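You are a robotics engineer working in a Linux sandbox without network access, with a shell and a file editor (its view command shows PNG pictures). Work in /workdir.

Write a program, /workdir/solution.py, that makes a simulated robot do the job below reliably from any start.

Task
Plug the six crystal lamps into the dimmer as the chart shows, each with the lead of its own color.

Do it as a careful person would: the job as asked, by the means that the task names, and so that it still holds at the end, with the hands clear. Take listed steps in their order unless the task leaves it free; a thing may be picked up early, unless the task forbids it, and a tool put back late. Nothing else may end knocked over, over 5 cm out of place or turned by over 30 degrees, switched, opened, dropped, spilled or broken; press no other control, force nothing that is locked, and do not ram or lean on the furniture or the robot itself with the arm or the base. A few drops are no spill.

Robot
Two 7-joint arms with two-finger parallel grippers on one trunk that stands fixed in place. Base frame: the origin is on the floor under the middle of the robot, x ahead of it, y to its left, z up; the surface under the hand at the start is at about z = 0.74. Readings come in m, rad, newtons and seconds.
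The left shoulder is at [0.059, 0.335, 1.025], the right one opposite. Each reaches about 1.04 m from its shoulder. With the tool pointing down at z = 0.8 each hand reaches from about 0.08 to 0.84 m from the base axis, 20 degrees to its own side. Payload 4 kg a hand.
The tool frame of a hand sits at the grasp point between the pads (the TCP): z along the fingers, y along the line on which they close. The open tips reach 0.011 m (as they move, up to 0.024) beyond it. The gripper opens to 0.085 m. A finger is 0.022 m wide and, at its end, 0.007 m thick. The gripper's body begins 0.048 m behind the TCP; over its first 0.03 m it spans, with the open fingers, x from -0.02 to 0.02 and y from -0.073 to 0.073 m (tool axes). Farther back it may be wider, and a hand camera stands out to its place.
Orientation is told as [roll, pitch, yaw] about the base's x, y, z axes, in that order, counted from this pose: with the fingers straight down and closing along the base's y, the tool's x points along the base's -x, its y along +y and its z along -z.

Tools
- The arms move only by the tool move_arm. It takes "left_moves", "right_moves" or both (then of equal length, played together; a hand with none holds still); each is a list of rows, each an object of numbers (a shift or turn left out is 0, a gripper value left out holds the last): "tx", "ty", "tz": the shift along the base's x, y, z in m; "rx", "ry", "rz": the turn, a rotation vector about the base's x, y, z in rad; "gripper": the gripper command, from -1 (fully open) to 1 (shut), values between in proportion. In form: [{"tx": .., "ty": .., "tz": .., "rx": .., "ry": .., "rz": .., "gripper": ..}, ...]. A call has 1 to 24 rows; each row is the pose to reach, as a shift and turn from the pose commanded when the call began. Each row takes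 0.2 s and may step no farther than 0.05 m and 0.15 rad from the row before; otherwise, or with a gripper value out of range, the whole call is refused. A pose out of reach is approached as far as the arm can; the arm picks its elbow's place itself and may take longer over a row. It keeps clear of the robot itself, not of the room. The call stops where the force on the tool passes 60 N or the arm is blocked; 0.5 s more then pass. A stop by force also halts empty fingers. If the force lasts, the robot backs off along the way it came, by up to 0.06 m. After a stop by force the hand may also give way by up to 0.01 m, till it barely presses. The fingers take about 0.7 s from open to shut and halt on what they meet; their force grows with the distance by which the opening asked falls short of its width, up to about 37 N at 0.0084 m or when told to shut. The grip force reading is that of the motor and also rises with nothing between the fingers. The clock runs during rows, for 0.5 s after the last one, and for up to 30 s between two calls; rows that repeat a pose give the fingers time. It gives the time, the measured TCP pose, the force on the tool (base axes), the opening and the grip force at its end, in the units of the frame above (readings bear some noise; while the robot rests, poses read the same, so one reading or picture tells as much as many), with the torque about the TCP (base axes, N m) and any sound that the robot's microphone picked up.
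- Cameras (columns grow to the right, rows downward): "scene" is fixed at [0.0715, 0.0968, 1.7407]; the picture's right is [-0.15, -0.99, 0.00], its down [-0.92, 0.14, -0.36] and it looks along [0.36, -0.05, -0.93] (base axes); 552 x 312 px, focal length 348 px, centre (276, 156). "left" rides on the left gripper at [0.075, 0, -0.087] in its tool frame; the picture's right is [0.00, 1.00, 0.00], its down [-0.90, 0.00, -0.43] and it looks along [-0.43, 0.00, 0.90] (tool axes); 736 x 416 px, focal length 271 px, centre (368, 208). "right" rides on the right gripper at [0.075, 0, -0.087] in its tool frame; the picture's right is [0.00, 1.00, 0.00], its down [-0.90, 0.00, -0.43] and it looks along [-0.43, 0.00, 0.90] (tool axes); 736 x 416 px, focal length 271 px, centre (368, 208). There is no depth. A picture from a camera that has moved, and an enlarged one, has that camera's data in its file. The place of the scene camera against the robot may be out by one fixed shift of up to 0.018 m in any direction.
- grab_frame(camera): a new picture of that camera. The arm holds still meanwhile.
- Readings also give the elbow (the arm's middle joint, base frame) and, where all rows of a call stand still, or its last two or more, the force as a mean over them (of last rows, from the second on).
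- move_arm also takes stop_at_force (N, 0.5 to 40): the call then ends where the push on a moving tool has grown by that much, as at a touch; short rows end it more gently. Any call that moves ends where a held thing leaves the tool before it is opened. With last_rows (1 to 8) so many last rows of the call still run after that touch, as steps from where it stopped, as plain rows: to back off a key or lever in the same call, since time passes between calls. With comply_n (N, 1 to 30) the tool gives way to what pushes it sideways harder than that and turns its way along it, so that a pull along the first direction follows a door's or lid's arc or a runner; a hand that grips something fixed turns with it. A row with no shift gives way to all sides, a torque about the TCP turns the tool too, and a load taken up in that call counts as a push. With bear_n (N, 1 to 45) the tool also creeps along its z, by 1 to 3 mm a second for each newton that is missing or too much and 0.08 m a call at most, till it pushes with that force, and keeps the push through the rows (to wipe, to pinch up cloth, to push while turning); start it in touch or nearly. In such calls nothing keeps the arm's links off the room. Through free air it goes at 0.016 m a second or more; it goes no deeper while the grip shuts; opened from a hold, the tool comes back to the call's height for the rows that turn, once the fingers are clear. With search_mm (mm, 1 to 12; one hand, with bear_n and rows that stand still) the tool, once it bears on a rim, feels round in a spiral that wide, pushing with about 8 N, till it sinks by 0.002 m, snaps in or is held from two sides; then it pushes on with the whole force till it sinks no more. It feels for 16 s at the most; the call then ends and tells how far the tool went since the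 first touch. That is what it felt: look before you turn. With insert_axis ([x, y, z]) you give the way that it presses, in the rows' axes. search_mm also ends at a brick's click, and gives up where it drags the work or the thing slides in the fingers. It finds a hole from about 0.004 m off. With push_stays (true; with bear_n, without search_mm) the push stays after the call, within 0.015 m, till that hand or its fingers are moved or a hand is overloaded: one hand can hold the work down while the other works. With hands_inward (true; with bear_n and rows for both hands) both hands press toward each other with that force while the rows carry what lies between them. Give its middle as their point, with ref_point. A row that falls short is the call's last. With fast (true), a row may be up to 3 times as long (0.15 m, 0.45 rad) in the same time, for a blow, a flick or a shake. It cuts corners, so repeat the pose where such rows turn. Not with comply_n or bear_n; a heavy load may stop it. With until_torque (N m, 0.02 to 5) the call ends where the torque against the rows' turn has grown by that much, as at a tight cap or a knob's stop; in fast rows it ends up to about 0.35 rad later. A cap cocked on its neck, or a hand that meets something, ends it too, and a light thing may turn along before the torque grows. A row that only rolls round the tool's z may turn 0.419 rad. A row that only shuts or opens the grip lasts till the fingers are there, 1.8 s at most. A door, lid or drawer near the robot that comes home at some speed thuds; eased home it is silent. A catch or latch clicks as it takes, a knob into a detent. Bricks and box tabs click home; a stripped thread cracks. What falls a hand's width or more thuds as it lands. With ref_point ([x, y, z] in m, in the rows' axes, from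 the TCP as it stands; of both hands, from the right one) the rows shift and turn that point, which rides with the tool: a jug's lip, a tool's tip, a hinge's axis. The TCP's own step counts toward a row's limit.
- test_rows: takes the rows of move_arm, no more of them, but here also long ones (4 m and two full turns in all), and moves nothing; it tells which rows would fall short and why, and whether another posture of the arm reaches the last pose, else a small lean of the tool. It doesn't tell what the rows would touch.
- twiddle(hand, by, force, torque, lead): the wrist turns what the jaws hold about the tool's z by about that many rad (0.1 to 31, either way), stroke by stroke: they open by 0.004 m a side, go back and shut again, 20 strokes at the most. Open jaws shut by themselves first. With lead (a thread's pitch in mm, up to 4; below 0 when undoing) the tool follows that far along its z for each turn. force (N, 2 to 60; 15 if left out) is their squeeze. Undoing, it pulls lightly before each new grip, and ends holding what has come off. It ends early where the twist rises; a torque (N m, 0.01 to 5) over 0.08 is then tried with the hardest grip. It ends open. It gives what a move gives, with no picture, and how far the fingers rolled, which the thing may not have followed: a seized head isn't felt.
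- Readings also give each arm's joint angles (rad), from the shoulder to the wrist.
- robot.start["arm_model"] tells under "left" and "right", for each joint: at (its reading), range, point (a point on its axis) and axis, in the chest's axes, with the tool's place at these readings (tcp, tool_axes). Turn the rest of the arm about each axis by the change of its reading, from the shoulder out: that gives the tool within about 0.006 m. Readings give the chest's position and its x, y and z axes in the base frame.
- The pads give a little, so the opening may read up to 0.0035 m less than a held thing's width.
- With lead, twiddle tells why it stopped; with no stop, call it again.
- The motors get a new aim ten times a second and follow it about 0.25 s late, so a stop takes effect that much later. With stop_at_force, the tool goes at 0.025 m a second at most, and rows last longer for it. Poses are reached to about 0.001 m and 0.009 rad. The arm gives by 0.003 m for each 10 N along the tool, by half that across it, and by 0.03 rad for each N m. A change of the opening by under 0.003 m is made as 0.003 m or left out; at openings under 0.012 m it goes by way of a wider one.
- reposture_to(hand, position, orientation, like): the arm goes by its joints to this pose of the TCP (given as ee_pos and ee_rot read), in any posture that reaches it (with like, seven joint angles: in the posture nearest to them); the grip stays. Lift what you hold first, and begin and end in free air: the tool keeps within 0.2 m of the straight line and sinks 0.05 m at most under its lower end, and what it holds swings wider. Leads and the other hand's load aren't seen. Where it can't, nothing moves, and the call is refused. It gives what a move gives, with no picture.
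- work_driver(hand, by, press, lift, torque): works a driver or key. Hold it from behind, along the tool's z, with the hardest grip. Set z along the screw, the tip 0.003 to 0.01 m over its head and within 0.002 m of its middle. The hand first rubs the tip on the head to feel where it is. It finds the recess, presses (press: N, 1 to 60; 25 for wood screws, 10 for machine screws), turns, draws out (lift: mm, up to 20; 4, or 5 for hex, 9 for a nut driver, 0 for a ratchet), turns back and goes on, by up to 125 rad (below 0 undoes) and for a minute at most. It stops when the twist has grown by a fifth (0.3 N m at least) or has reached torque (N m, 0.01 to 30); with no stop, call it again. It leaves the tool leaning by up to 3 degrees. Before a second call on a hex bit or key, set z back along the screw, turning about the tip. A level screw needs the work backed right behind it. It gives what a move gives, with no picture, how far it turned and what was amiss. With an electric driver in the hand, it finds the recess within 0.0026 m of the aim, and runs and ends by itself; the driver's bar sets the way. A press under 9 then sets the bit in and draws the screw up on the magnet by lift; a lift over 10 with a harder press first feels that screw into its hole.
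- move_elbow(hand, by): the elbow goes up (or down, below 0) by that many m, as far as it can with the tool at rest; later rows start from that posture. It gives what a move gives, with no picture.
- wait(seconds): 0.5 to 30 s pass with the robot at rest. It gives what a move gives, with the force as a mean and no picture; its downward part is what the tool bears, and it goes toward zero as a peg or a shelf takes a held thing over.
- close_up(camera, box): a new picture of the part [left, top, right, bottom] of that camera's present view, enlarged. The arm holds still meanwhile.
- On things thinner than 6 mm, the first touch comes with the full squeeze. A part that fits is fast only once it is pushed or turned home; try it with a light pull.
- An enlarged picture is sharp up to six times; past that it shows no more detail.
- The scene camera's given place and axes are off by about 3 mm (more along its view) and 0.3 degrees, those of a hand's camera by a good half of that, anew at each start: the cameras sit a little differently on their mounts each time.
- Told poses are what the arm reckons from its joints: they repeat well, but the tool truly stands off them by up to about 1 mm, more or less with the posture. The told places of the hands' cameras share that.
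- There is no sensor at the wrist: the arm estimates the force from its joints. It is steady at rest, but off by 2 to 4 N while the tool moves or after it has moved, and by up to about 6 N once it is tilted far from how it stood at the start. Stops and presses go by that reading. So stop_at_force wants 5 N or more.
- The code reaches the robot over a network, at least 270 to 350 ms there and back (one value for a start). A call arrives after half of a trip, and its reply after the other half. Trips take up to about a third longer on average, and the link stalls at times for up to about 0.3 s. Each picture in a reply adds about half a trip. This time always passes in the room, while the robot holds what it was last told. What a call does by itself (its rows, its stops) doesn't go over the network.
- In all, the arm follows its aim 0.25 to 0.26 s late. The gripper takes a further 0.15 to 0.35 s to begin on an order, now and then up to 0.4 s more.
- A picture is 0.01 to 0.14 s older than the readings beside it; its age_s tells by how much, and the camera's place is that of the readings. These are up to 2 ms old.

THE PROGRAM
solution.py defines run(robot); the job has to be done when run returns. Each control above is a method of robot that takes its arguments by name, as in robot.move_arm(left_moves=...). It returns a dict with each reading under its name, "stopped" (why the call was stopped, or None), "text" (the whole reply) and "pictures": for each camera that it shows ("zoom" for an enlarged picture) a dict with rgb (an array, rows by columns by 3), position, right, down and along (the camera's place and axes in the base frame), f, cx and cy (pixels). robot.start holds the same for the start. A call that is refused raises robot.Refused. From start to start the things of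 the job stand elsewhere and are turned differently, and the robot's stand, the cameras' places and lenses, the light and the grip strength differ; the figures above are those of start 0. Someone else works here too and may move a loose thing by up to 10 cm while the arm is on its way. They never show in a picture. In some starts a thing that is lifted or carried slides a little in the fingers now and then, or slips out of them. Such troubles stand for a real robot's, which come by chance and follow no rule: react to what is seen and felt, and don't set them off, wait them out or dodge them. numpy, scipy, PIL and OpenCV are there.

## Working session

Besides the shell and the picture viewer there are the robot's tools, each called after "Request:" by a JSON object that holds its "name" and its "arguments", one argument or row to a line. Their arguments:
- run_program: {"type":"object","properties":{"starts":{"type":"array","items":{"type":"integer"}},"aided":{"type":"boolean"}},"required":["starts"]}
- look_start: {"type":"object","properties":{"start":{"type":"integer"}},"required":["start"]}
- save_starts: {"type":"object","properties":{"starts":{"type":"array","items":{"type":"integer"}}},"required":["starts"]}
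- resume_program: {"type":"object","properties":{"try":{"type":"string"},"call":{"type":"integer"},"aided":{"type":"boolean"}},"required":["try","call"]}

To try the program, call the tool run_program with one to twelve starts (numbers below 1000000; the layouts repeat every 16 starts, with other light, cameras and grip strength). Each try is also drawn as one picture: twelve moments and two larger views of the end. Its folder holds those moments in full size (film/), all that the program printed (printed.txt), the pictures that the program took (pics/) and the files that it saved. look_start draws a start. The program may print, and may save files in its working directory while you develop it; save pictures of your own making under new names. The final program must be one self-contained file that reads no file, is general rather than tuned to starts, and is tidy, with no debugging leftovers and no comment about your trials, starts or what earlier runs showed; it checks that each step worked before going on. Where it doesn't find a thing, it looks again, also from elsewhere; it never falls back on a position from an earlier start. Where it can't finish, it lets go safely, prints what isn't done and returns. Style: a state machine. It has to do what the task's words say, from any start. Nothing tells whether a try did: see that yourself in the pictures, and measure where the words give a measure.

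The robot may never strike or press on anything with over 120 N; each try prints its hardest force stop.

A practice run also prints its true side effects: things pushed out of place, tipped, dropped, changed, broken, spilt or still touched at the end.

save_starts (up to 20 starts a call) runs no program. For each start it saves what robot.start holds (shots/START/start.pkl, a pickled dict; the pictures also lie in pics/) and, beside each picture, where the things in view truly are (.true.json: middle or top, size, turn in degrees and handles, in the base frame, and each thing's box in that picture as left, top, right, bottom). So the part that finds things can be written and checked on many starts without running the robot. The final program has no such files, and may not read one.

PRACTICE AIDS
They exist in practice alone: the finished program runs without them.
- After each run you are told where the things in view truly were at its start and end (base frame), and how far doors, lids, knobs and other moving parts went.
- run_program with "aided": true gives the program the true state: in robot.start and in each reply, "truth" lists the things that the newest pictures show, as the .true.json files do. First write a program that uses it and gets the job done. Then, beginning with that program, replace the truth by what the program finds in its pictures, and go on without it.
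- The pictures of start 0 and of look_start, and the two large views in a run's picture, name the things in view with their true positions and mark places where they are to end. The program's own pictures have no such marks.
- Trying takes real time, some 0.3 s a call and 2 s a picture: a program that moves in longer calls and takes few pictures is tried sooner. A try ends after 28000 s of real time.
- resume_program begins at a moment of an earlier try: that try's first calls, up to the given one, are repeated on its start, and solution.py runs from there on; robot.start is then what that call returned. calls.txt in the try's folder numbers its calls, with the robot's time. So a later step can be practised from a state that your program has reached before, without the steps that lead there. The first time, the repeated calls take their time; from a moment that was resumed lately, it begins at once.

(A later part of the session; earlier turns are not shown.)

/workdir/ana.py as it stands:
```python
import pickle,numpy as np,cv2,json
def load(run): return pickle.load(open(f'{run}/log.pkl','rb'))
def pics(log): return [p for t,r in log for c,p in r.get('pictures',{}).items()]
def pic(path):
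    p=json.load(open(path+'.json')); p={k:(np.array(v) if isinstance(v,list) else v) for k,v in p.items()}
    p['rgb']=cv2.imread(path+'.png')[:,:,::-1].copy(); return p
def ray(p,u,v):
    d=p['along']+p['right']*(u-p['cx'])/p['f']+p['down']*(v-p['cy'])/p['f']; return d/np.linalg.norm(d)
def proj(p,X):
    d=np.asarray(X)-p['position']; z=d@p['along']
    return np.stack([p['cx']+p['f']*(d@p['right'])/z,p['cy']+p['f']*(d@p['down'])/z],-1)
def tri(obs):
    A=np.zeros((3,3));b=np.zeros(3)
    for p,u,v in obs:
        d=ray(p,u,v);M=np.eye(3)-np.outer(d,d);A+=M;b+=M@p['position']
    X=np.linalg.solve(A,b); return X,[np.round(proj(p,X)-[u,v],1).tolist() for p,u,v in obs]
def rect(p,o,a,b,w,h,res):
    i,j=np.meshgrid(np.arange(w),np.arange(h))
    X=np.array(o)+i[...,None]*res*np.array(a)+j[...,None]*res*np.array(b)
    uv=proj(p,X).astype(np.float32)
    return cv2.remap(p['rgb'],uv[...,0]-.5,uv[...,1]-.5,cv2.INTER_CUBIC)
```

View /workdir/v/m.png

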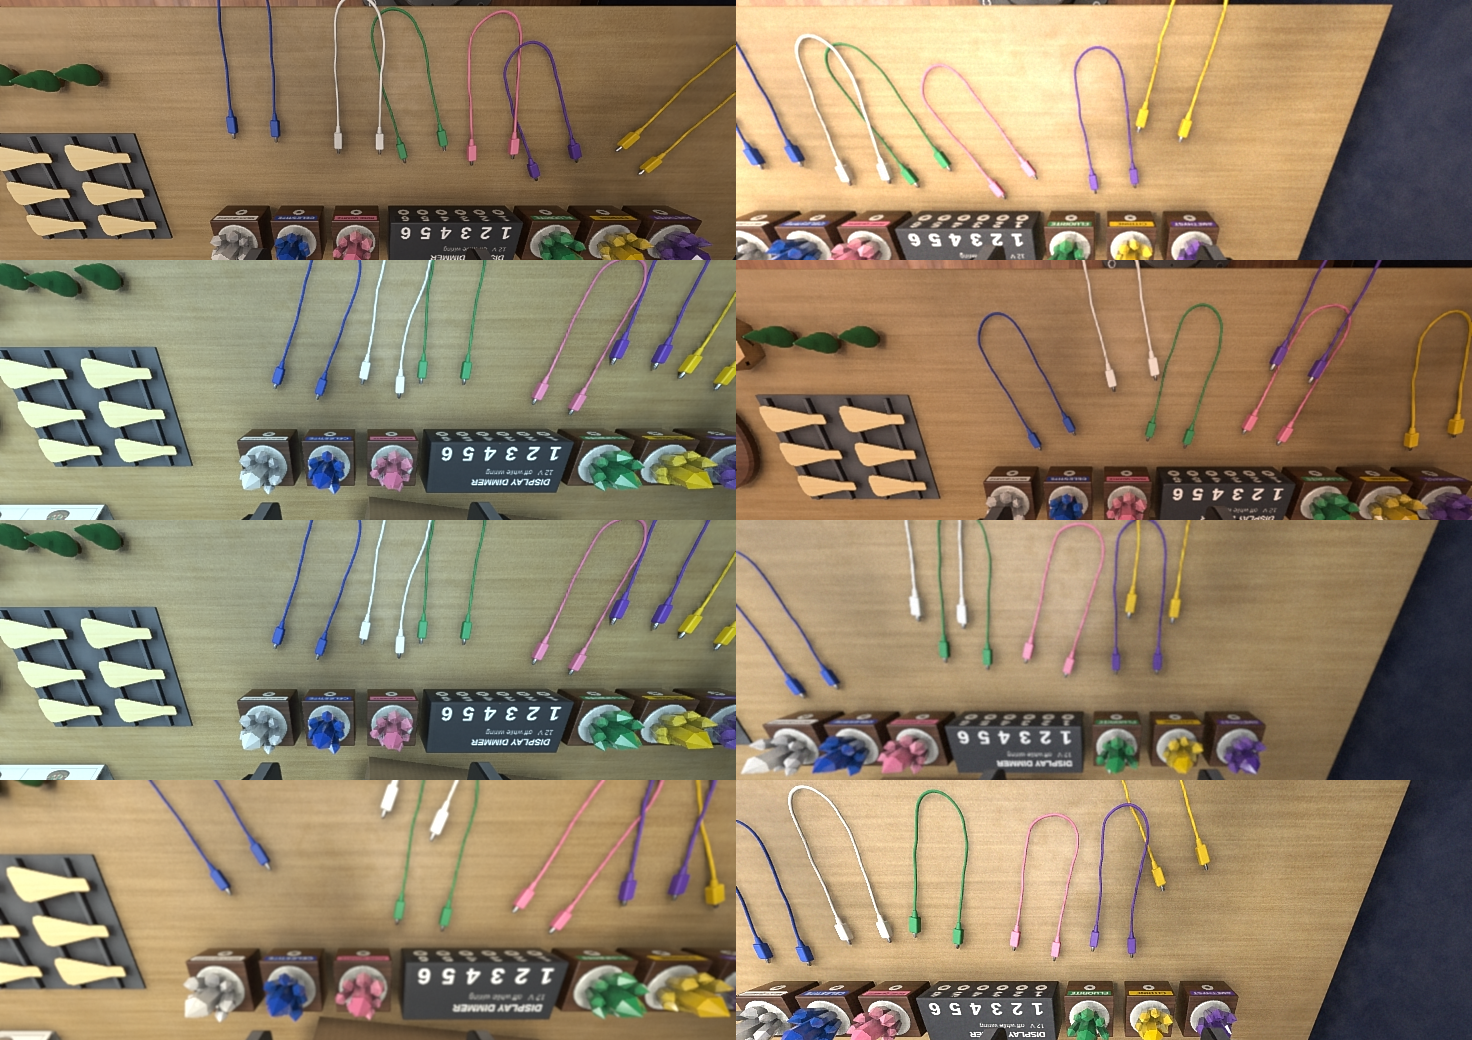

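```bash
cd /workdir; df -h . | tail -1
mkdir -p src; cat > src/a_base.py <<'EOF'
"""Plug six crystal lamps into a dimmer as the chart shows, each with the lead of its own colour."""
import cv2
import numpy as np
from scipy.ndimage import map_coordinates
from scipy.optimize import least_squares, linear_sum_assignment, minimize
from scipy.spatial.transform import Rotation

HANDS = ("left", "right")
SIDE = {"left": 1.0, "right": -1.0}
X, Y, Z = np.eye(3)

TABLE_Z = 0.74
SOCKET_HEIGHT = 0.030
RING_RADIUS = 0.010


def orientation(pitch=0.0, yaw=0.0, roll=0.0):
    """The tool's axes as columns. With a pitch below zero the fingers point forward."""
    return Rotation.from_euler("xyz", [roll, pitch, yaw]).as_matrix() @ np.diag([-1.0, 1.0, -1.0])


def heading(yaw):
    return np.array([np.cos(yaw), np.sin(yaw), 0.0])


def wrap(angle):
    return (angle + np.pi) % (2 * np.pi) - np.pi


class View:
    """A picture with its camera's pose, corrected by the error of the camera's mount."""

    def __init__(self, picture, mount=np.zeros(6)):
        self.picture = picture
        self.rgb = picture["rgb"]
        told = np.column_stack([picture["right"], picture["down"], picture["along"]])
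        self.origin = np.asarray(picture["position"]) + told @ mount[:3]
        self.axes = told @ Rotation.from_rotvec(mount[3:]).as_matrix()
        self.f = picture["f"]
        self.centre = np.array([picture["cx"], picture["cy"]]) - 0.5

    def project(self, points):
        local = (np.asarray(points) - self.origin) @ self.axes
        return self.centre + self.f * local[..., :2] / np.maximum(local[..., 2:], 1e-3)

    def rectify(self, corner, across, down, size):
        """The picture laid on a plane, and where it is valid. One pixel steps by across or down."""
        columns, rows = np.meshgrid(np.arange(size[0]), np.arange(size[1]))
        uv = self.project(corner + columns[..., None] * across + rows[..., None] * down).astype(np.float32)
        valid = ((uv >= 0) & (uv <= np.array(self.rgb.shape[1::-1]) - 1)).all(axis=-1)
        image = cv2.remap(self.rgb, uv[..., 0], uv[..., 1], cv2.INTER_LINEAR)
        return image.astype(np.float32), valid
EOF
cat > devwrap.py <<'EOF'

# ---------------- development only ----------------
import pickle as _pk, time as _tm
class _Log:
    def __init__(s,robot):
        s._r=robot; s.start=robot.start; s.Refused=robot.Refused; s.log=[]; s.truth=robot.start.get('truth'); s.tag=None; s.n=0
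    def __getattr__(s,name):
        def call(**kw):
            r=getattr(s._r,name)(**kw); s.n+=1
            q={k:v for k,v in r.items() if k!='pictures'}
            q['pictures']={c:{k:(v if k!='rgb' else cv2.imencode('.png',v)[1].tobytes()) for k,v in p.items()} for c,p in r.get('pictures',{}).items()}
            s.truth=r.get('truth',s.truth); s.log.append((name,kw,q,s.tag)); return r
        return call
    def save(s): _pk.dump(s.log,open('log.pkl','wb'))
EOF
cat > collect.py <<'EOF'
class Arms:
    def __init__(s,robot):
        s.r=robot; s.last=robot.start; s.cmd={}
        for h in HANDS: s.sync(h)
    def sync(s,h):
        r,p,y=s.last[h+'_ee_rot']; s.cmd[h]=(np.array(s.last[h+'_ee_pos']),orientation(p,y,r))
    def go(s,h,p,R,g=None):
        p=np.array(p,float); p0,Ra=s.cmd[h]; rv=Rotation.from_matrix(R@Ra.T).as_rotvec(); d=p-p0
        n=max(1,int(np.ceil(max(np.linalg.norm(d)/0.045,np.linalg.norm(rv)/0.14))))
        rows=[dict(zip(('tx','ty','tz','rx','ry','rz'),map(float,np.r_[d,rv]*i/n))) for i in range(1,n+1)]
        if g is not None: rows[0]['gripper']=g
        s.last=r=s.r.move_arm(**{h+'_moves':rows}); s.cmd[h]=(p,R)
        ex=[l for l in r['text'].split('\n') if not (l.startswith(('left_','right_','time','chest')) or 'joints allow' in l)]
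        if ex: print(h,p,ex); s.sync(h)
def run(robot):
    robot=_Log(robot); A=Arms(robot)
    def shot(h,tag,box=None):
        robot.tag=(h,tag)
        r=robot.grab_frame(camera=h) if box is None else robot.close_up(camera=h,box=box)
        robot.tag=None; return View(list(r['pictures'].values())[0])
    def park(h): A.go(h,[0.50,0.36*SIDE[h],1.0],orientation())
    for h in HANDS: park(h)
    for h in HANDS:
        s=SIDE[h]
        if h=='left':
            A.go(h,[0.44,0.0,1.22],orientation(-0.6)); shot(h,'chartfull'); shot(h,'chart',[168,20,568,246])
        A.go(h,[0.42,0.06*s,0.95],orientation(-0.6)); v=shot(h,'first')
        F=face_distance(v,0.77); c=-0.03
        for p,pitch,yaw in [([F-0.10,0.02*s,0.83],-0.5,0),([F-0.10,0.10*s,0.84],-0.4,0.5*s),([F-0.08,0.16*s,0.85],-0.3,-0.5*s),([F-0.07,0.26*s,0.83],-0.3,0),([F-0.07,0.2*s,0.83],0.1,0)]:
            A.go(h,np.array(p)+[0,c,0],orientation(pitch,yaw)); shot(h,'survey')
        A.go(h,[0.45,0.2*s,0.98],orientation(0.25)); shot(h,'over')
        T=[t for t in robot.truth if 'plug' in t['name'] and t['centre'][1]*s>-0.05]
        for t in T[::2]:
            ce=np.array(t['centre']); yaw=np.radians(t['yaw']+90); R=orientation(-0.15,yaw)
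            A.go(h,ce+[0,0,0.05]-R[:,2]*0.024,R,g=0.3); shot(h,'near')
        A.go(h,[0.45,0.25*s,0.95],orientation(),g=-1); park(h)
    robot.save()
EOF
cat > src/b_rings.py <<'EOF'


def ring_peaks(view, face_x, socket_z, reach):
    """Matches of a socket's light ring on the plane x = face_x, within reach of that height: (match, point)."""
    step, half = 0.0008, 16
    radius = np.hypot(*np.mgrid[-half:half + 1, -half:half + 1]) * step
    template = cv2.GaussianBlur(((radius > 0.0038) & (radius < RING_RADIUS)).astype(np.float32), (0, 0), 1.0)
    margin = half + int(reach / step)
    corner = np.array([face_x, -0.6, socket_z - margin * step])
    image, valid = view.rectify(corner, Y * step, Z * step, (1500, 2 * margin + 1))
    match = cv2.matchTemplate(image[..., 2].copy(), template, cv2.TM_CCOEFF_NORMED)
    whole = cv2.erode(valid.astype(np.uint8), np.ones(template.shape, np.uint8))[half:-half, half:-half]
    match[whole == 0] = 0
    rows, columns = np.nonzero((match > 0.7) & (match == cv2.dilate(match, np.ones((21, 21), np.uint8))))
    return [(match[r, c], corner + ((c + half) * Y + (r + half) * Z) * step) for r, c in zip(rows, columns)]


def face_distance(view, socket_z):
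    """How far ahead the row of sockets stands, or None."""
    distances = np.arange(0.40, 0.72, 0.003)
    scores = [sum(match - 0.65 for match, _ in ring_peaks(view, x, socket_z, 0.001)) for x in distances]
    return distances[np.argmax(scores)] if max(scores) > 0.5 else None
EOF
python3 - <<'EOF'
import sys; sys.path.insert(0,'/workdir')
exec(open('/workdir/src/a_base.py').read()+open('/workdir/src/b_rings.py').read())
from ana import load
import time
for s in (0,1,4):
    L=[r for t,r in load(f'/workdir/runs/005_start{s}') if t=='shot']
    for r in (L[0],L[1],L[12],L[13]):
        t=time.time(); v=View(r['pictures'][r['hand']]); F=face_distance(v,0.77)
        print(s,F,np.round([m for m,_ in ring_peaks(v,F,0.77,0.01)],2),round(time.time()-t,2))
EOF
cat src/a_base.py src/b_rings.py devwrap.py collect.py > solution.py
```

```text
/dev/vda        252G  1.7G   80G   3% /
0 0.5470000000000002 [0.72 0.98 0.98 0.96 0.97 0.97 0.98 0.97 0.98 0.98 0.97] 0.85
0 0.5440000000000002 [0.98 0.98 0.97 0.97 0.97 0.97 0.97 0.98 0.97 0.98 0.96] 0.76
0 0.5470000000000002 [0.98 0.99 0.98 0.83 0.97 0.98 0.98 0.98 0.98 0.97 0.97] 0.72
0 0.5470000000000002 [0.98 0.99 0.98 0.99 0.98 0.98 0.98 0.97 0.98 0.98 0.98] 0.67
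1 0.4960000000000001 [0.98 0.96 0.96 0.97 0.97 0.97 0.96 0.96] 0.67
1 0.4960000000000001 [0.97 0.98 0.96 0.97 0.97 0.97 0.97 0.97 0.97] 0.66
1 0.4960000000000001 [0.96 0.97 0.96 0.95 0.96 0.96 0.96 0.96] 0.66
1 0.4960000000000001 [0.95 0.97 0.97 0.97 0.97 0.96 0.96 0.96 0.96] 0.66
4 0.5440000000000002 [0.98 0.98 0.97 0.97 0.97 0.97 0.97 0.99 0.99 0.97] 0.53
4 0.5440000000000002 [0.99 0.98 0.98 0.98 0.98 0.98 0.98 0.98 0.99 0.97] 0.53
4 0.5500000000000002 [0.98 0.99 0.99 0.99 0.99 0.98 0.98 0.98 0.98 0.98] 0.53
4 0.5500000000000002 [0.98 0.98 0.99 0.99 0.99 0.99 0.98 0.99 0.99 0.99 0.98] 0.54
```

Request:
{"name": "run_program", "arguments": {
  "starts": [16,1,2,3,20,5,6,7],
  "aided": true
}}

```text
start 16: the program ran to its end; ended at 68 s after 49 calls; force stops 0; side effects: none; picture: runs/009_start16/film.png
truly, at the start (base frame, m): yellow lead middle [0.374, 0.312, 0.743]; yellow plug middle [0.468, 0.384, 0.746], turned -69.0 degrees; yellow plug middle [0.492, 0.32, 0.746], turned -69.0 degrees; purple lead middle [0.259, 0.116, 0.741]; purple plug middle [0.377, 0.118, 0.747], turned -106.0 degrees; purple plug middle [0.358, 0.052, 0.746], turned -106.0 degrees; pink lead middle [0.365, 0.099, 0.743]; pink plug middle [0.483, 0.097, 0.746], turned -107.0 degrees; pink plug middle [0.462, 0.032, 0.746], turned -108.0 degrees; green lead middle [0.37, -0.08, 0.743]; green plug middle [0.474, -0.135, 0.746], turned -101.0 degrees; green plug middle [0.488, -0.068, 0.746], turned -101.0 degrees; white lead middle [0.273, -0.199, 0.742]; white plug middle [0.391, -0.203, 0.746], turned -75.0 degrees; white plug middle [0.373, -0.138, 0.746], turned -75.0 degrees; blue lead middle [0.378, -0.352, 0.743]
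truly, at the end (base frame, m): yellow lead middle [0.374, 0.312, 0.743]; yellow plug middle [0.468, 0.384, 0.746], turned -69.0 degrees; yellow plug middle [0.492, 0.32, 0.746], turned -69.0 degrees; purple lead middle [0.259, 0.116, 0.741]; purple plug middle [0.377, 0.118, 0.747], turned -106.0 degrees; purple plug middle [0.358, 0.052, 0.746], turned -106.0 degrees; pink lead middle [0.365, 0.099, 0.743]; pink plug middle [0.483, 0.097, 0.746], turned -107.0 degrees; pink plug middle [0.462, 0.032, 0.746], turned -108.0 degrees; green lead middle [0.37, -0.08, 0.743]; green plug middle [0.474, -0.135, 0.746], turned -101.0 degrees; green plug middle [0.488, -0.068, 0.746], turned -101.0 degrees; white lead middle [0.273, -0.199, 0.742]; white plug middle [0.391, -0.203, 0.746], turned -75.0 degrees; white plug middle [0.373, -0.138, 0.746], turned -75.0 degrees; blue lead middle [0.378, -0.352, 0.743]

start 1: the program ran to its end; ended at 65 s after 47 calls; force stops 0; side effects: none; picture: runs/009_start1/film.png
truly, at the start (base frame, m): yellow lead middle [0.332, 0.317, 0.743]; yellow plug middle [0.45, 0.308, 0.746], turned -111.0 degrees; yellow plug middle [0.425, 0.244, 0.746], turned -111.0 degrees; purple lead middle [0.286, 0.19, 0.743]; purple plug middle [0.403, 0.178, 0.746], turned -112.0 degrees; purple plug middle [0.377, 0.115, 0.746], turned -112.0 degrees; pink lead middle [0.265, -0.059, 0.744]; pink plug middle [0.383, -0.057, 0.746], turned -105.0 degrees; pink plug middle [0.363, -0.127, 0.747], turned -107.0 degrees; green lead middle [0.333, -0.134, 0.743]; green plug middle [0.446, -0.18, 0.746], turned -96.0 degrees; green plug middle [0.443, -0.111, 0.746], turned -104.0 degrees; white lead middle [0.295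, -0.285, 0.743]; white plug middle [0.409, -0.315, 0.746], turned -88.0 degrees; white plug middle [0.407, -0.247, 0.746], turned -88.0 degrees; blue lead middle [0.302, -0.442, 0.743]
truly, at the end (base frame, m): yellow lead middle [0.332, 0.317, 0.743]; yellow plug middle [0.45, 0.308, 0.746], turned -111.0 degrees; yellow plug middle [0.425, 0.244, 0.746], turned -111.0 degrees; purple lead middle [0.286, 0.19, 0.743]; purple plug middle [0.403, 0.178, 0.746], turned -112.0 degrees; purple plug middle [0.377, 0.115, 0.746], turned -112.0 degrees; pink lead middle [0.265, -0.059, 0.744]; pink plug middle [0.383, -0.057, 0.746], turned -105.0 degrees; pink plug middle [0.363, -0.127, 0.747], turned -107.0 degrees; green lead middle [0.333, -0.134, 0.743]; green plug middle [0.446, -0.18, 0.746], turned -96.0 degrees; green plug middle [0.443, -0.111, 0.746], turned -104.0 degrees; white lead middle [0.295, -0.285, 0.743]; white plug middle [0.409, -0.315, 0.746], turned -88.0 degrees; white plug middle [0.407, -0.247, 0.746], turned -88.0 degrees; blue lead middle [0.302, -0.442, 0.743]
left [0.4466517  0.30928529 0.81973051] ['the left upper arm leant on something, up to 33 N', 'hardest press of base, trunk or arm so far: 32 N']
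left [0.39967464 0.17934353 0.81973051] ['the left upper arm leant on something, up to 34 N', 'hardest press of base, trunk or arm so far: 32 N']
left [0.45 0.25 0.95] ['hardest press of base, trunk or arm so far: 32 N']
left [0.5  0.36 1.  ] ['the left upper arm leant on something, up to 6 N', 'hardest press of base, trunk or arm so far: 32 N']
right [ 0.42 -0.06  0.95] ['hardest press of base, trunk or arm so far: 32 N']
right [ 0.396 -0.05   0.83 ] ['hardest press of base, trunk or arm so far: 32 N']
right [ 0.396 -0.13   0.84 ] ['hardest press of base, trunk or arm so far: 32 N']
right [ 0.416 -0.19   0.85 ] ['hardest press of base, trunk or arm so far: 32 N']
right [ 0.426 -0.29   0.83 ] ['hardest press of base, trunk or arm so far: 32 N']
right [ 0.426 -0.23   0.83 ] ['hardest press of base, trunk or arm so far: 32 N']
right [ 0.45 -0.2   0.98] ['hardest press of base, trunk or arm so far: 32 N']
right [ 0.37953569 -0.05607174  0.81973051] ['hardest press of base, trunk or arm so far: 32 N']
right [ 0.44243313 -0.17962511  0.81973051] ['hardest press of base, trunk or arm so far: 32 N']
right [ 0.40541567 -0.31512517  0.81973051] ['hardest press of base, trunk or arm so far: 32 N']
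right [ 0.45 -0.25  0.95] ['hardest press of base, trunk or arm so far: 32 N']
right [ 0.5  -0.36  1.  ] ['hardest press of base, trunk or arm so far: 32 N']

start 2: the program ran to its end; ended at 72 s after 49 calls; force stops 0; side effects: none; picture: runs/009_start2/film.png
truly, at the start (base frame, m): yellow lead middle [0.358, 0.316, 0.743]; yellow plug middle [0.469, 0.276, 0.746], turned -127.0 degrees; yellow plug middle [0.428, 0.221, 0.746], turned -127.0 degrees; purple lead middle [0.363, 0.054, 0.744]; purple plug middle [0.445, 0.139, 0.746], turned -61.0 degrees; purple plug middle [0.478, 0.079, 0.746], turned -61.0 degrees; pink lead middle [0.331, -0.016, 0.743]; pink plug middle [0.437, 0.035, 0.746], turned -82.0 degrees; pink plug middle [0.448, -0.032, 0.746], turned -81.0 degrees; green lead middle [0.327, -0.151, 0.743]; green plug middle [0.445, -0.148, 0.746], turned -72.0 degrees; green plug middle [0.424, -0.084, 0.746], turned -72.0 degrees; white lead middle [0.315, -0.218, 0.744]; white plug middle [0.428, -0.253, 0.746], turned -92.0 degrees; white plug middle [0.429, -0.185, 0.746], turned -89.0 degrees; blue lead middle [0.293, -0.377, 0.743]
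truly, at the end (base frame, m): yellow lead middle [0.358, 0.316, 0.743]; yellow plug middle [0.469, 0.276, 0.746], turned -127.0 degrees; yellow plug middle [0.428, 0.221, 0.746], turned -127.0 degrees; purple lead middle [0.363, 0.054, 0.744]; purple plug middle [0.445, 0.139, 0.746], turned -61.0 degrees; purple plug middle [0.478, 0.079, 0.746], turned -61.0 degrees; pink lead middle [0.331, -0.016, 0.743]; pink plug middle [0.437, 0.035, 0.746], turned -82.0 degrees; pink plug middle [0.448, -0.032, 0.746], turned -81.0 degrees; green lead middle [0.327, -0.151, 0.743]; green plug middle [0.445, -0.148, 0.746], turned -72.0 degrees; green plug middle [0.424, -0.084, 0.746], turned -72.0 degrees; white lead middle [0.315, -0.218, 0.744]; white plug middle [0.428, -0.253, 0.746], turned -92.0 degrees; white plug middle [0.429, -0.185, 0.746], turned -89.0 degrees; blue lead middle [0.293, -0.377, 0.743]
left [0.46613568 0.27815842 0.81973051] ['the left upper arm leant on something, up to 8 N']
left [0.44186316 0.13726122 0.81973051] ['the left upper arm leant on something, up to 9 N']

start 3: the program ran to its end; ended at 68 s after 49 calls; force stops 0; side effects: none; picture: runs/009_start3/film.png
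truly, at the start (base frame, m): yellow lead middle [0.292, 0.396, 0.743]; yellow plug middle [0.41, 0.4, 0.746], turned -105.0 degrees; yellow plug middle [0.393, 0.334, 0.746], turned -105.0 degrees; purple lead middle [0.262, 0.261, 0.743]; purple plug middle [0.378, 0.284, 0.746], turned -96.0 degrees; purple plug middle [0.371, 0.216, 0.746], turned -96.0 degrees; pink lead middle [0.333, 0.175, 0.743]; pink plug middle [0.451, 0.179, 0.746], turned -105.0 degrees; pink plug middle [0.433, 0.113, 0.746], turned -105.0 degrees; green lead middle [0.287, -0.042, 0.743]; green plug middle [0.4, -0.079, 0.746], turned -91.0 degrees; green plug middle [0.401, -0.011, 0.746], turned -91.0 degrees; white lead middle [0.301, -0.119, 0.743]; white plug middle [0.401, -0.168, 0.746], turned -103.0 degrees; white plug middle [0.422, -0.112, 0.746], turned -91.0 degrees; blue lead middle [0.313, -0.225, 0.743]
truly, at the end (base frame, m): yellow lead middle [0.292, 0.396, 0.743]; yellow plug middle [0.41, 0.4, 0.746], turned -105.0 degrees; yellow plug middle [0.393, 0.334, 0.746], turned -105.0 degrees; purple lead middle [0.262, 0.261, 0.743]; purple plug middle [0.378, 0.284, 0.746], turned -96.0 degrees; purple plug middle [0.371, 0.216, 0.746], turned -96.0 degrees; pink lead middle [0.333, 0.175, 0.743]; pink plug middle [0.451, 0.179, 0.746], turned -105.0 degrees; pink plug middle [0.433, 0.113, 0.746], turned -105.0 degrees; green lead middle [0.287, -0.042, 0.743]; green plug middle [0.4, -0.079, 0.746], turned -91.0 degrees; green plug middle [0.401, -0.011, 0.746], turned -91.0 degrees; white lead middle [0.301, -0.119, 0.743]; white plug middle [0.401, -0.168, 0.746], turned -103.0 degrees; white plug middle [0.422, -0.112, 0.746], turned -91.0 degrees; blue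 lead middle [0.313, -0.225, 0.743]
left [0.40653569 0.40092826 0.81973051] ['the left upper arm leant on something, up to 43 N', 'stops so far: 1', 'stopped in row 6 (left hand): the arm was blocked (upper arm on something outside); the commanded pose is now the measured one']
left [0.37443313 0.28437489 0.81973051] ['stops so far: 1']
left [0.44753569 0.17992826 0.81973051] ['stops so far: 1']
left [ 0.39741403 -0.01093741  0.81973051] ['stops so far: 1']
left [0.45 0.25 0.95] ['stops so far: 1']
left [0.5  0.36 1.  ] ['stops so far: 1']
right [ 0.42 -0.06  0.95] ['stops so far: 1']
right [ 0.393 -0.05   0.83 ] ['stops so far: 1']
right [ 0.393 -0.13   0.84 ] ['stops so far: 1']
right [ 0.413 -0.19   0.85 ] ['stops so far: 1']
right [ 0.423 -0.29   0.83 ] ['stops so far: 1']
right [ 0.423 -0.23   0.83 ] ['stops so far: 1']
right [ 0.45 -0.2   0.98] ['stops so far: 1']
right [ 0.39641403 -0.07893741  0.81973051] ['stops so far: 1']
right [ 0.39750541 -0.16719321  0.81973051] ['stops so far: 1']
right [ 0.45 -0.25  0.95] ['stops so far: 1']
right [ 0.5  -0.36  1.  ] ['stops so far: 1']

start 20: the program ran to its end; ended at 67 s after 49 calls; force stops 0; side effects: none; picture: runs/009_start20/film.png
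truly, at the start (base frame, m): yellow lead middle [0.285, 0.327, 0.743]; yellow plug middle [0.403, 0.335, 0.746], turned -103.0 degrees; yellow plug middle [0.388, 0.269, 0.746], turned -103.0 degrees; purple lead middle [0.374, 0.209, 0.743]; purple plug middle [0.48, 0.26, 0.746], turned -81.0 degrees; purple plug middle [0.491, 0.193, 0.746], turned -81.0 degrees; pink lead middle [0.39, -0.002, 0.743]; pink plug middle [0.468, 0.087, 0.746], turned -58.0 degrees; pink plug middle [0.504, 0.029, 0.746], turned -58.0 degrees; green lead middle [0.365, -0.13, 0.743]; green plug middle [0.481, -0.113, 0.746], turned -65.0 degrees; green plug middle [0.453, -0.051, 0.746], turned -65.0 degrees; white lead middle [0.361, -0.187, 0.744]; white plug middle [0.476, -0.219, 0.746], turned -87.0 degrees; white plug middle [0.473, -0.151, 0.747], turned -89.0 degrees; blue lead middle [0.333, -0.329, 0.743]
truly, at the end (base frame, m): yellow lead middle [0.285, 0.327, 0.743]; yellow plug middle [0.403, 0.335, 0.746], turned -103.0 degrees; yellow plug middle [0.388, 0.269, 0.746], turned -103.0 degrees; purple lead middle [0.374, 0.209, 0.743]; purple plug middle [0.48, 0.26, 0.746], turned -81.0 degrees; purple plug middle [0.491, 0.193, 0.746], turned -81.0 degrees; pink lead middle [0.39, -0.002, 0.743]; pink plug middle [0.468, 0.087, 0.746], turned -58.0 degrees; pink plug middle [0.504, 0.029, 0.746], turned -58.0 degrees; green lead middle [0.365, -0.13, 0.743]; green plug middle [0.481, -0.113, 0.746], turned -65.0 degrees; green plug middle [0.453, -0.051, 0.746], turned -65.0 degrees; white lead middle [0.361, -0.187, 0.744]; white plug middle [0.476, -0.219, 0.746], turned -87.0 degrees; white plug middle [0.473, -0.151, 0.747], turned -89.0 degrees; blue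 lead middle [0.333, -0.329, 0.743]
left [0.39950541 0.33580679 0.81973051] ['the left upper arm leant on something, up to 23 N', 'stops so far: 1', 'stopped in row 5 (left hand): the arm was blocked (upper arm on something outside); the commanded pose is now the measured one']
left [0.47645764 0.25943895 0.81973051] ['the left upper arm leant on something, up to 11 N', 'stops so far: 1']
left [0.46495846 0.08509944 0.81973051] ['stops so far: 1']
left [0.45 0.25 0.95] ['stops so far: 1']
left [0.5  0.36 1.  ] ['the left upper arm leant on something, up to 51 N', 'hardest press of base, trunk or arm so far: 51 N', 'stops so far: 1']
right [ 0.42 -0.06  0.95] ['the left upper arm leant on something, up to 59 N', 'hardest press of base, trunk or arm so far: 59 N', 'stops so far: 1']
right [ 0.444 -0.05   0.83 ] ['the left upper arm leant on something, up to 60 N', 'hardest press of base, trunk or arm so far: 60 N', 'stops so far: 2', 'stopped in row 3 (left hand): the arm was blocked (upper arm on something outside); the commanded pose is now the measured one']
right [ 0.444 -0.13   0.84 ] ['hardest press of base, trunk or arm so far: 60 N', 'stops so far: 2']
right [ 0.464 -0.19   0.85 ] ['hardest press of base, trunk or arm so far: 60 N', 'stops so far: 2']
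right [ 0.474 -0.29   0.83 ] ['hardest press of base, trunk or arm so far: 60 N', 'stops so far: 2']
right [ 0.474 -0.23   0.83 ] ['hardest press of base, trunk or arm so far: 60 N', 'stops so far: 2']
right [ 0.45 -0.2   0.98] ['hardest press of base, trunk or arm so far: 60 N', 'stops so far: 2']
right [0.50095846 0.02709944 0.81973051] ['hardest press of base, trunk or arm so far: 60 N', 'stops so far: 2']
right [ 0.44974951 -0.05251573  0.81973051] ['hardest press of base, trunk or arm so far: 60 N', 'stops so far: 2']
right [ 0.46941403 -0.15106259  0.82073051] ['hardest press of base, trunk or arm so far: 60 N', 'stops so far: 2']
right [ 0.45 -0.25  0.95] ['hardest press of base, trunk or arm so far: 60 N', 'stops so far: 2']
right [ 0.5  -0.36  1.  ] ['hardest press of base, trunk or arm so far: 60 N', 'stops so far: 2']

start 5: the program ran to its end; ended at 68 s after 51 calls; force stops 0; side effects: none; picture: runs/009_start5/film.png
truly, at the start (base frame, m): yellow lead middle [0.393, 0.306, 0.743]; yellow plug middle [0.505, 0.343, 0.746], turned -89.0 degrees; yellow plug middle [0.507, 0.275, 0.746], turned -89.0 degrees; purple lead middle [0.318, 0.11, 0.744]; purple plug middle [0.404, 0.192, 0.746], turned -63.0 degrees; purple plug middle [0.434, 0.132, 0.746], turned -65.0 degrees; pink lead middle [0.321, 0.056, 0.744]; pink plug middle [0.439, 0.056, 0.746], turned -105.0 degrees; pink plug middle [0.419, -0.009, 0.746], turned -106.0 degrees; green lead middle [0.386, 0.001, 0.743]; green plug middle [0.494, -0.047, 0.746], turned -97.0 degrees; green plug middle [0.502, 0.02, 0.746], turned -97.0 degrees; white lead middle [0.36, -0.21, 0.743]; white plug middle [0.476, -0.192, 0.746], turned -65.0 degrees; white plug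 middle [0.447, -0.131, 0.746], turned -65.0 degrees; blue lead middle [0.339, -0.37, 0.743]
truly, at the end (base frame, m): yellow lead middle [0.393, 0.306, 0.743]; yellow plug middle [0.505, 0.343, 0.746], turned -89.0 degrees; yellow plug middle [0.507, 0.275, 0.746], turned -89.0 degrees; purple lead middle [0.318, 0.11, 0.744]; purple plug middle [0.404, 0.192, 0.746], turned -63.0 degrees; purple plug middle [0.434, 0.132, 0.746], turned -65.0 degrees; pink lead middle [0.321, 0.056, 0.744]; pink plug middle [0.439, 0.056, 0.746], turned -105.0 degrees; pink plug middle [0.419, -0.009, 0.746], turned -106.0 degrees; green lead middle [0.386, 0.001, 0.743]; green plug middle [0.494, -0.047, 0.746], turned -97.0 degrees; green plug middle [0.502, 0.02, 0.746], turned -97.0 degrees; white lead middle [0.36, -0.21, 0.743]; white plug middle [0.476, -0.192, 0.746], turned -65.0 degrees; white plug middle [0.447, -0.131, 0.746], turned -65.0 degrees; blue lead middle [0.339, -0.37, 0.743]

start 6: the program ran to its end; ended at 69 s after 49 calls; force stops 0; side effects: none; picture: runs/009_start6/film.png
truly, at the start (base frame, m): yellow lead middle [0.356, 0.232, 0.743]; yellow plug middle [0.431, 0.322, 0.746], turned -56.0 degrees; yellow plug middle [0.469, 0.266, 0.746], turned -58.0 degrees; purple lead middle [0.348, 0.16, 0.745]; purple plug middle [0.456, 0.209, 0.746], turned -82.0 degrees; purple plug middle [0.463, 0.142, 0.747], turned -80.0 degrees; pink lead middle [0.388, 0.081, 0.744]; pink plug middle [0.504, 0.062, 0.746], turned -117.0 degrees; pink plug middle [0.474, 0.001, 0.746], turned -117.0 degrees; green lead middle [0.382, -0.124, 0.743]; green plug middle [0.489, -0.173, 0.746], turned -98.0 degrees; green plug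 middle [0.499, -0.106, 0.746], turned -98.0 degrees; white lead middle [0.265, -0.119, 0.742]; white plug middle [0.357, -0.192, 0.746], turned -111.0 degrees; white plug middle [0.382, -0.129, 0.747], turned -111.0 degrees; blue lead middle [0.333, -0.443, 0.743]
truly, at the end (base frame, m): yellow lead middle [0.356, 0.232, 0.743]; yellow plug middle [0.431, 0.322, 0.746], turned -56.0 degrees; yellow plug middle [0.469, 0.266, 0.746], turned -58.0 degrees; purple lead middle [0.348, 0.16, 0.745]; purple plug middle [0.456, 0.209, 0.746], turned -82.0 degrees; purple plug middle [0.463, 0.142, 0.747], turned -80.0 degrees; pink lead middle [0.388, 0.081, 0.744]; pink plug middle [0.504, 0.062, 0.746], turned -117.0 degrees; pink plug middle [0.474, 0.001, 0.746], turned -117.0 degrees; green lead middle [0.382, -0.124, 0.743]; green plug middle [0.489, -0.173, 0.746], turned -98.0 degrees; green plug middle [0.499, -0.106, 0.746], turned -98.0 degrees; white lead middle [0.265, -0.119, 0.742]; white plug middle [0.357, -0.192, 0.746], turned -111.0 degrees; white plug middle [0.382, -0.129, 0.747], turned -111.0 degrees; blue lead middle [0.333, -0.443, 0.743]

start 7: the program ran to its end; ended at 69 s after 49 calls; force stops 0; side effects: none; picture: runs/009_start7/film.png
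truly, at the start (base frame, m): yellow lead middle [0.296, 0.265, 0.743]; yellow plug middle [0.395, 0.33, 0.746], turned -74.0 degrees; yellow plug middle [0.414, 0.265, 0.746], turned -74.0 degrees; purple lead middle [0.278, 0.142, 0.743]; purple plug middle [0.387, 0.185, 0.746], turned -84.0 degrees; purple plug middle [0.393, 0.119, 0.746], turned -89.0 degrees; pink lead middle [0.343, 0.118, 0.743]; pink plug middle [0.46, 0.123, 0.746], turned -104.0 degrees; pink plug middle [0.443, 0.057, 0.746], turned -103.0 degrees; green lead middle [0.349, -0.028, 0.743]; green plug middle [0.458, -0.073, 0.746], turned -96.0 degrees; green plug middle [0.465, -0.005, 0.746], turned -96.0 degrees; white lead middle [0.294, -0.212, 0.743]; white plug middle [0.411, -0.226, 0.746], turned -80.0 degrees; white plug middle [0.399, -0.159, 0.746], turned -80.0 degrees; blue lead middle [0.373, -0.314, 0.743]
truly, at the end (base frame, m): yellow lead middle [0.296, 0.265, 0.743]; yellow plug middle [0.395, 0.33, 0.746], turned -74.0 degrees; yellow plug middle [0.414, 0.265, 0.746], turned -74.0 degrees; purple lead middle [0.278, 0.142, 0.743]; purple plug middle [0.387, 0.185, 0.746], turned -84.0 degrees; purple plug middle [0.393, 0.119, 0.746], turned -89.0 degrees; pink lead middle [0.343, 0.118, 0.743]; pink plug middle [0.46, 0.123, 0.746], turned -104.0 degrees; pink plug middle [0.443, 0.057, 0.746], turned -103.0 degrees; green lead middle [0.349, -0.028, 0.743]; green plug middle [0.458, -0.073, 0.746], turned -96.0 degrees; green plug middle [0.465, -0.005, 0.746], turned -96.0 degrees; white lead middle [0.294, -0.212, 0.743]; white plug middle [0.411, -0.226, 0.746], turned -80.0 degrees; white plug middle [0.399, -0.159, 0.746], turned -80.0 degrees; blue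 lead middle [0.373, -0.314, 0.743]
```

```bash
cd /workdir
cat >> ana.py <<'EOF'
def loadlog(run):
    L=pickle.load(open(f'runs/{run}/log.pkl','rb'))
    for n,kw,r,tag in L:
        for p in r['pictures'].values(): p['rgb']=cv2.imdecode(np.frombuffer(p['rgb'],np.uint8),1)
    return L
def extra(r): return [l for l in r['text'].split('\n') if not (l.startswith(('left_','right_','time','chest','stops so','hardest')) or 'joints allow' in l)]
EOF
python3 -c "
from ana import *
for s in (1,20,7):
    print(s)
    for n,kw,r,tag in loadlog(f'009_start{s}'):
        if n=='move_arm' and ('left_moves' in kw or s==7):
            h='left' if 'left_moves' in kw else 'right'
            print(h[0],np.round(r[h+'_ee_pos'],2),np.round(r[h+'_ee_rot'][1:],2),np.round(r[h+'_joint angles'],2),np.round(r[h+'_elbow'],3),[e[-12:] for e in extra(r)])
"
```

```text
1
l [0.5  0.36 1.  ] [0. 0.] [-0.36  0.39 -0.41  1.56  0.16  1.23  3.06] [0.205 0.391 1.415] []
l [ 0.44 -0.    1.22] [-0.6  0. ] [ 0.51  0.24 -0.69  1.25  0.71  1.46  1.97] [0.148 0.288 1.434] []
l [0.42 0.06 0.95] [-0.6 -0. ] [ 0.52  0.32 -0.56  2.1   1.11  0.77  1.28] [0.173 0.272 1.426] []
l [ 0.4  -0.01  0.83] [-0.5  0. ] [ 0.73  0.65 -0.48  2.02  1.31  0.75  0.95] [0.252 0.166 1.361] []
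l [0.4  0.07 0.84] [-0.4  0.5] [ 0.6   0.6  -0.48  2.    0.97  0.84  0.88] [0.257 0.203 1.374] []
l [0.42 0.13 0.85] [-0.3 -0.5] [-0.17  0.57 -0.93  2.2   1.14  0.53  2.02] [0.278 0.374 1.382] []
l [0.43 0.23 0.83] [-0.3 -0. ] [-0.17  0.5  -0.68  2.3   1.26  0.44  1.57] [0.254 0.37  1.396] []
l [0.43 0.17 0.83] [0.1 0. ] [-0.21  0.8  -0.94  1.85  0.7   0.98  2.09] [0.349 0.4   1.322] []
l [0.45 0.2  0.98] [0.25 0.  ] [-0.32  0.71 -1.08  1.46  0.46  1.52  2.37] [0.314 0.424 1.347] []
l [0.45 0.3  0.82] [-0.15 -0.38] [-0.66  0.73 -1.    2.14  1.03  0.66  2.5 ] [0.272 0.506 1.343] [', up to 33 N']
l [0.4  0.19 0.82] [-0.15 -0.38] [-0.26  0.65 -0.93  2.21  1.06  0.62  2.07] [0.3   0.4   1.363] [', up to 34 N']
l [0.45 0.25 0.95] [-0.  0.] [-0.56  0.58 -1.16  1.78  0.58  1.16  2.36] [0.246 0.458 1.38 ] []
l [0.5  0.36 1.  ] [0. 0.] [-0.76  0.63 -1.18  1.54  0.59  1.37  2.67] [0.229 0.503 1.369] ['g, up to 6 N']
20
l [0.5  0.36 1.  ] [ 0. -0.] [-0.81  0.72 -1.35  1.54  0.7   1.44  2.57] [0.241 0.535 1.345] []
l [ 0.44 -0.    1.22] [-0.6  0. ] [ 0.26  0.37 -1.17  1.24  0.93  1.6   1.85] [0.204 0.301 1.419] []
l [0.42 0.06 0.95] [-0.6  0. ] [ 0.19  0.47 -1.04  2.08  1.26  1.    1.16] [0.243 0.304 1.403] []
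l [ 0.44 -0.01  0.83] [-0.5 -0. ] [ 0.41  0.83 -0.87  1.94  1.47  1.01  1.  ] [0.344 0.215 1.314] []
l [0.44 0.07 0.84] [-0.4  0.5] [ 0.3   0.77 -0.85  1.9   1.18  1.08  0.84] [0.338 0.252 1.331] []
l [0.46 0.13 0.85] [-0.3 -0.5] [-0.33  0.81 -1.2   2.08  1.29  0.8   2.02] [0.342 0.435 1.319] []
l [0.47 0.23 0.83] [-0.3 -0. ] [-0.42  0.74 -1.05  2.16  1.36  0.76  1.59] [0.312 0.452 1.339] []
l [0.47 0.17 0.83] [0.1 0. ] [-0.28  0.98 -1.14  1.7   0.89  1.18  2.02] [0.391 0.435 1.263] []
l [0.45 0.2  0.98] [0.25 0.  ] [-0.38  0.84 -1.31  1.46  0.61  1.61  2.22] [0.343 0.454 1.311] []
l [0.41 0.31 0.85] [-0.07 -0.19] [-0.8   0.83 -1.33  2.15  1.06  0.99  2.2 ] [0.266 0.557 1.314] [', up to 23 N', 'measured one']
l [0.48 0.26 0.82] [-0.15  0.16] [-0.5   0.85 -1.1   2.02  1.16  0.9   1.73] [0.328 0.488 1.308] [', up to 11 N']
l [0.46 0.08 0.82] [-0.15  0.56] [ 0.06  0.88 -0.97  1.77  1.03  1.05  1.11] [0.382 0.32  1.296] []
l [0.45 0.25 0.95] [ 0. -0.] [-0.64  0.8  -1.47  1.78  0.82  1.35  2.13] [0.293 0.516 1.322] []
l [0.5  0.35 1.  ] [-0.   -0.02] [-0.81  0.84 -1.53  1.54  0.84  1.56  2.45] [0.265 0.561 1.311] [', up to 51 N']
7
l [0.5  0.36 1.  ] [-0.  0.] [-0.8   0.68 -1.28  1.55  0.65  1.41  2.62] [0.234 0.524 1.356] []
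r [ 0.5  -0.36  1.  ] [0. 0.] [-0.54  0.44 -0.71  1.55  0.3   1.25  2.93] [ 0.209 -0.428  1.406] []
l [ 0.44 -0.    1.22] [-0.59  0.  ] [ 0.27  0.36 -1.14  1.23  0.91  1.59  1.86] [0.2   0.3   1.421] []
l [0.42 0.06 0.95] [-0.6  0. ] [ 0.21  0.45 -1.01  2.08  1.24  0.98  1.17] [0.237 0.301 1.406] []
l [ 0.44 -0.01  0.83] [-0.5  0. ] [ 0.42  0.82 -0.84  1.93  1.45  0.99  1.01] [0.34  0.214 1.317] []
l [0.44 0.07 0.84] [-0.4   0.49] [ 0.32  0.76 -0.83  1.89  1.17  1.06  0.86] [0.336 0.248 1.332] []
l [0.46 0.13 0.85] [-0.3 -0.5] [-0.31  0.8  -1.18  2.07  1.27  0.79  2.05] [0.34  0.43  1.322] []
l [0.47 0.23 0.83] [-0.3 -0. ] [-0.4   0.73 -1.02  2.16  1.35  0.73  1.61] [0.31  0.446 1.343] []
l [0.47 0.17 0.83] [0.1 0. ] [-0.27  0.97 -1.12  1.69  0.87  1.18  2.04] [0.39  0.432 1.266] []
l [0.45 0.2  0.98] [0.25 0.  ] [-0.38  0.83 -1.3   1.46  0.6   1.6   2.23] [0.341 0.452 1.313] []
l [0.39 0.33 0.82] [-0.15  0.28] [-0.7   0.66 -1.04  2.31  1.18  0.68  1.63] [0.249 0.498 1.361] []
l [0.38 0.18 0.82] [-0.15  0.11] [-0.22  0.71 -1.04  2.22  1.16  0.78  1.4 ] [0.32  0.399 1.348] []
l [0.46 0.12 0.82] [-0.15 -0.24] [-0.18  0.88 -1.1   1.95  1.15  0.93  1.87] [0.375 0.396 1.296] []
l [ 0.46 -0.    0.82] [-0.15 -0.11] [ 0.17  0.96 -1.03  1.66  1.09  1.06  1.68] [0.398 0.281 1.27 ] []
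l [0.45 0.25 0.95] [ 0. -0.] [-0.62  0.74 -1.38  1.77  0.75  1.3   2.19] [0.28  0.499 1.341] []
l [0.5  0.36 1.  ] [ 0. -0.] [-0.82  0.77 -1.42  1.54  0.76  1.49  2.52] [0.25  0.548 1.331] []
r [ 0.42 -0.06  0.95] [-0.6 -0. ] [ 0.84  0.27 -0.15  2.1   0.97  0.65  1.39] [ 0.138 -0.251  1.431] []
r [ 0.45 -0.05  0.83] [-0.5 -0. ] [ 0.84  0.56 -0.03  2.1   1.25  0.41  1.12] [ 0.214 -0.166  1.381] []
r [ 0.45 -0.13  0.84] [-0.4 -0.5] [ 0.66  0.53 -0.11  2.04  0.84  0.61  1.18] [ 0.23  -0.204  1.388] []
r [ 0.47 -0.19  0.85] [-0.3  0.5] [-0.32  0.57 -0.83  2.13  0.95  0.46  2.44] [ 0.271 -0.408  1.381] []
r [ 0.48 -0.29  0.83] [-0.3  -0.01] [-0.28  0.51 -0.52  2.2   1.02  0.34  2.04] [ 0.254 -0.392  1.393] []
r [ 0.48 -0.23  0.83] [0.1 0. ] [-0.23  0.75 -0.71  1.75  0.53  0.95  2.44] [ 0.334 -0.401  1.337] []
r [ 0.45 -0.2   0.98] [ 0.24 -0.  ] [-0.22  0.61 -0.83  1.47  0.31  1.46  2.51] [ 0.29  -0.389  1.372] []
r [ 0.45 -0.07  0.82] [-0.15 -0.11] [ 0.29  0.68 -0.54  1.84  0.71  0.71  1.78] [ 0.314 -0.262  1.353] []
r [ 0.41 -0.23  0.82] [-0.15  0.17] [-0.18  0.52 -0.64  2.23  0.83  0.46  2.19] [ 0.263 -0.374  1.391] []
r [ 0.45 -0.25  0.95] [-0. -0.] [-0.43  0.45 -0.88  1.79  0.39  1.08  2.55] [ 0.22  -0.412  1.405] []
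r [ 0.5  -0.36  1.  ] [-0. -0.] [-0.65  0.5  -0.88  1.55  0.39  1.28  2.85] [ 0.212 -0.454  1.397] []
```

```bash
cd /workdir
python3 - <<'EOF'
s=open('/workdir/collect.py').read()
open('/workdir/arms_dev.py','w').write(s[:s.index('def run(robot)')].replace("if ex: print(h,p,ex); s.sync(h)","ex=[e for e in ex if 'so far' not in e]; print(h[0],np.round(p,2),np.round(r[h+'_ee_rot'][1:],2),np.round(r[h+'_joint angles'],2),np.round(r[h+'_elbow'],2),r['time'],ex or '')\n        if ex: s.sync(h)"))
EOF
cat src/a_base.py src/b_rings.py devwrap.py arms_dev.py - > solution.py <<'EOF'
def run(robot):
    robot=_Log(robot); A=Arms(robot); h='left'
    A.go('right',[0.5,-0.38,1.0],orientation())
    def rep(p,pitch,yaw,like):
        try: A.last=r=robot.reposture_to(hand=h,position=p,orientation=[0,pitch,yaw],like=like)
        except robot.Refused as e: print('refused',e); return
        A.cmd[h]=(np.array(p),orientation(pitch,yaw))
        print('rep',r[h+'_ee_pos'],r[h+'_ee_rot'],np.round(r[h+'_joint angles'],2),np.round(r[h+'_elbow'],2),r['time'],[l for l in r['text'].split('\n') if not l.startswith(('left_','right_','time','chest'))])
    rep([0.45,0.25,1.0],0,0,[0.7,0.6,0.6,1.8,2.2,-0.8,0.9])
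    for p,pitch,yaw in [([0.45,0.2,0.98],0.25,0),([0.45,0.31,0.82],-0.2,-0.4),([0.45,0.31,0.79],-0.2,-0.4),([0.42,0.2,0.84],-0.2,0),([0.46,0.2,0.80],-0.2,0),([0.45,0.2,0.98],0.25,0),([0.37,0.33,0.82],-0.1,0.5),([0.37,0.33,0.79],-0.1,0.5),([0.42,-0.1,0.84],-0.2,0),([0.46,-0.1,0.80],-0.2,0),([0.45,0.2,0.98],0.25,0),([0.41,0.40,0.82],-0.2,-0.6),([0.41,0.40,0.79],-0.2,-0.6),([0.45,0.3,0.82],-0.2,0),([0.44,0,1.22],-0.6,0),([0.42,0.06,0.95],-0.6,0),([0.4,0.07,0.84],-0.4,0.5),([0.42,0.13,0.85],-0.3,-0.5),([0.5,0.33,1.0],0,0)]:
        A.go(h,p,orientation(pitch,yaw))
    rep([0.45,0.33,0.85],-0.2,0,[0.7,0.6,0.8,2.1,2.0,-0.5,1.1])
    rep([0.45,0.33,0.85],-0.2,0,[1.0,0.8,1.1,2.1,2.0,-0.7,1.1])
EOF
```

```text
(no output)
```

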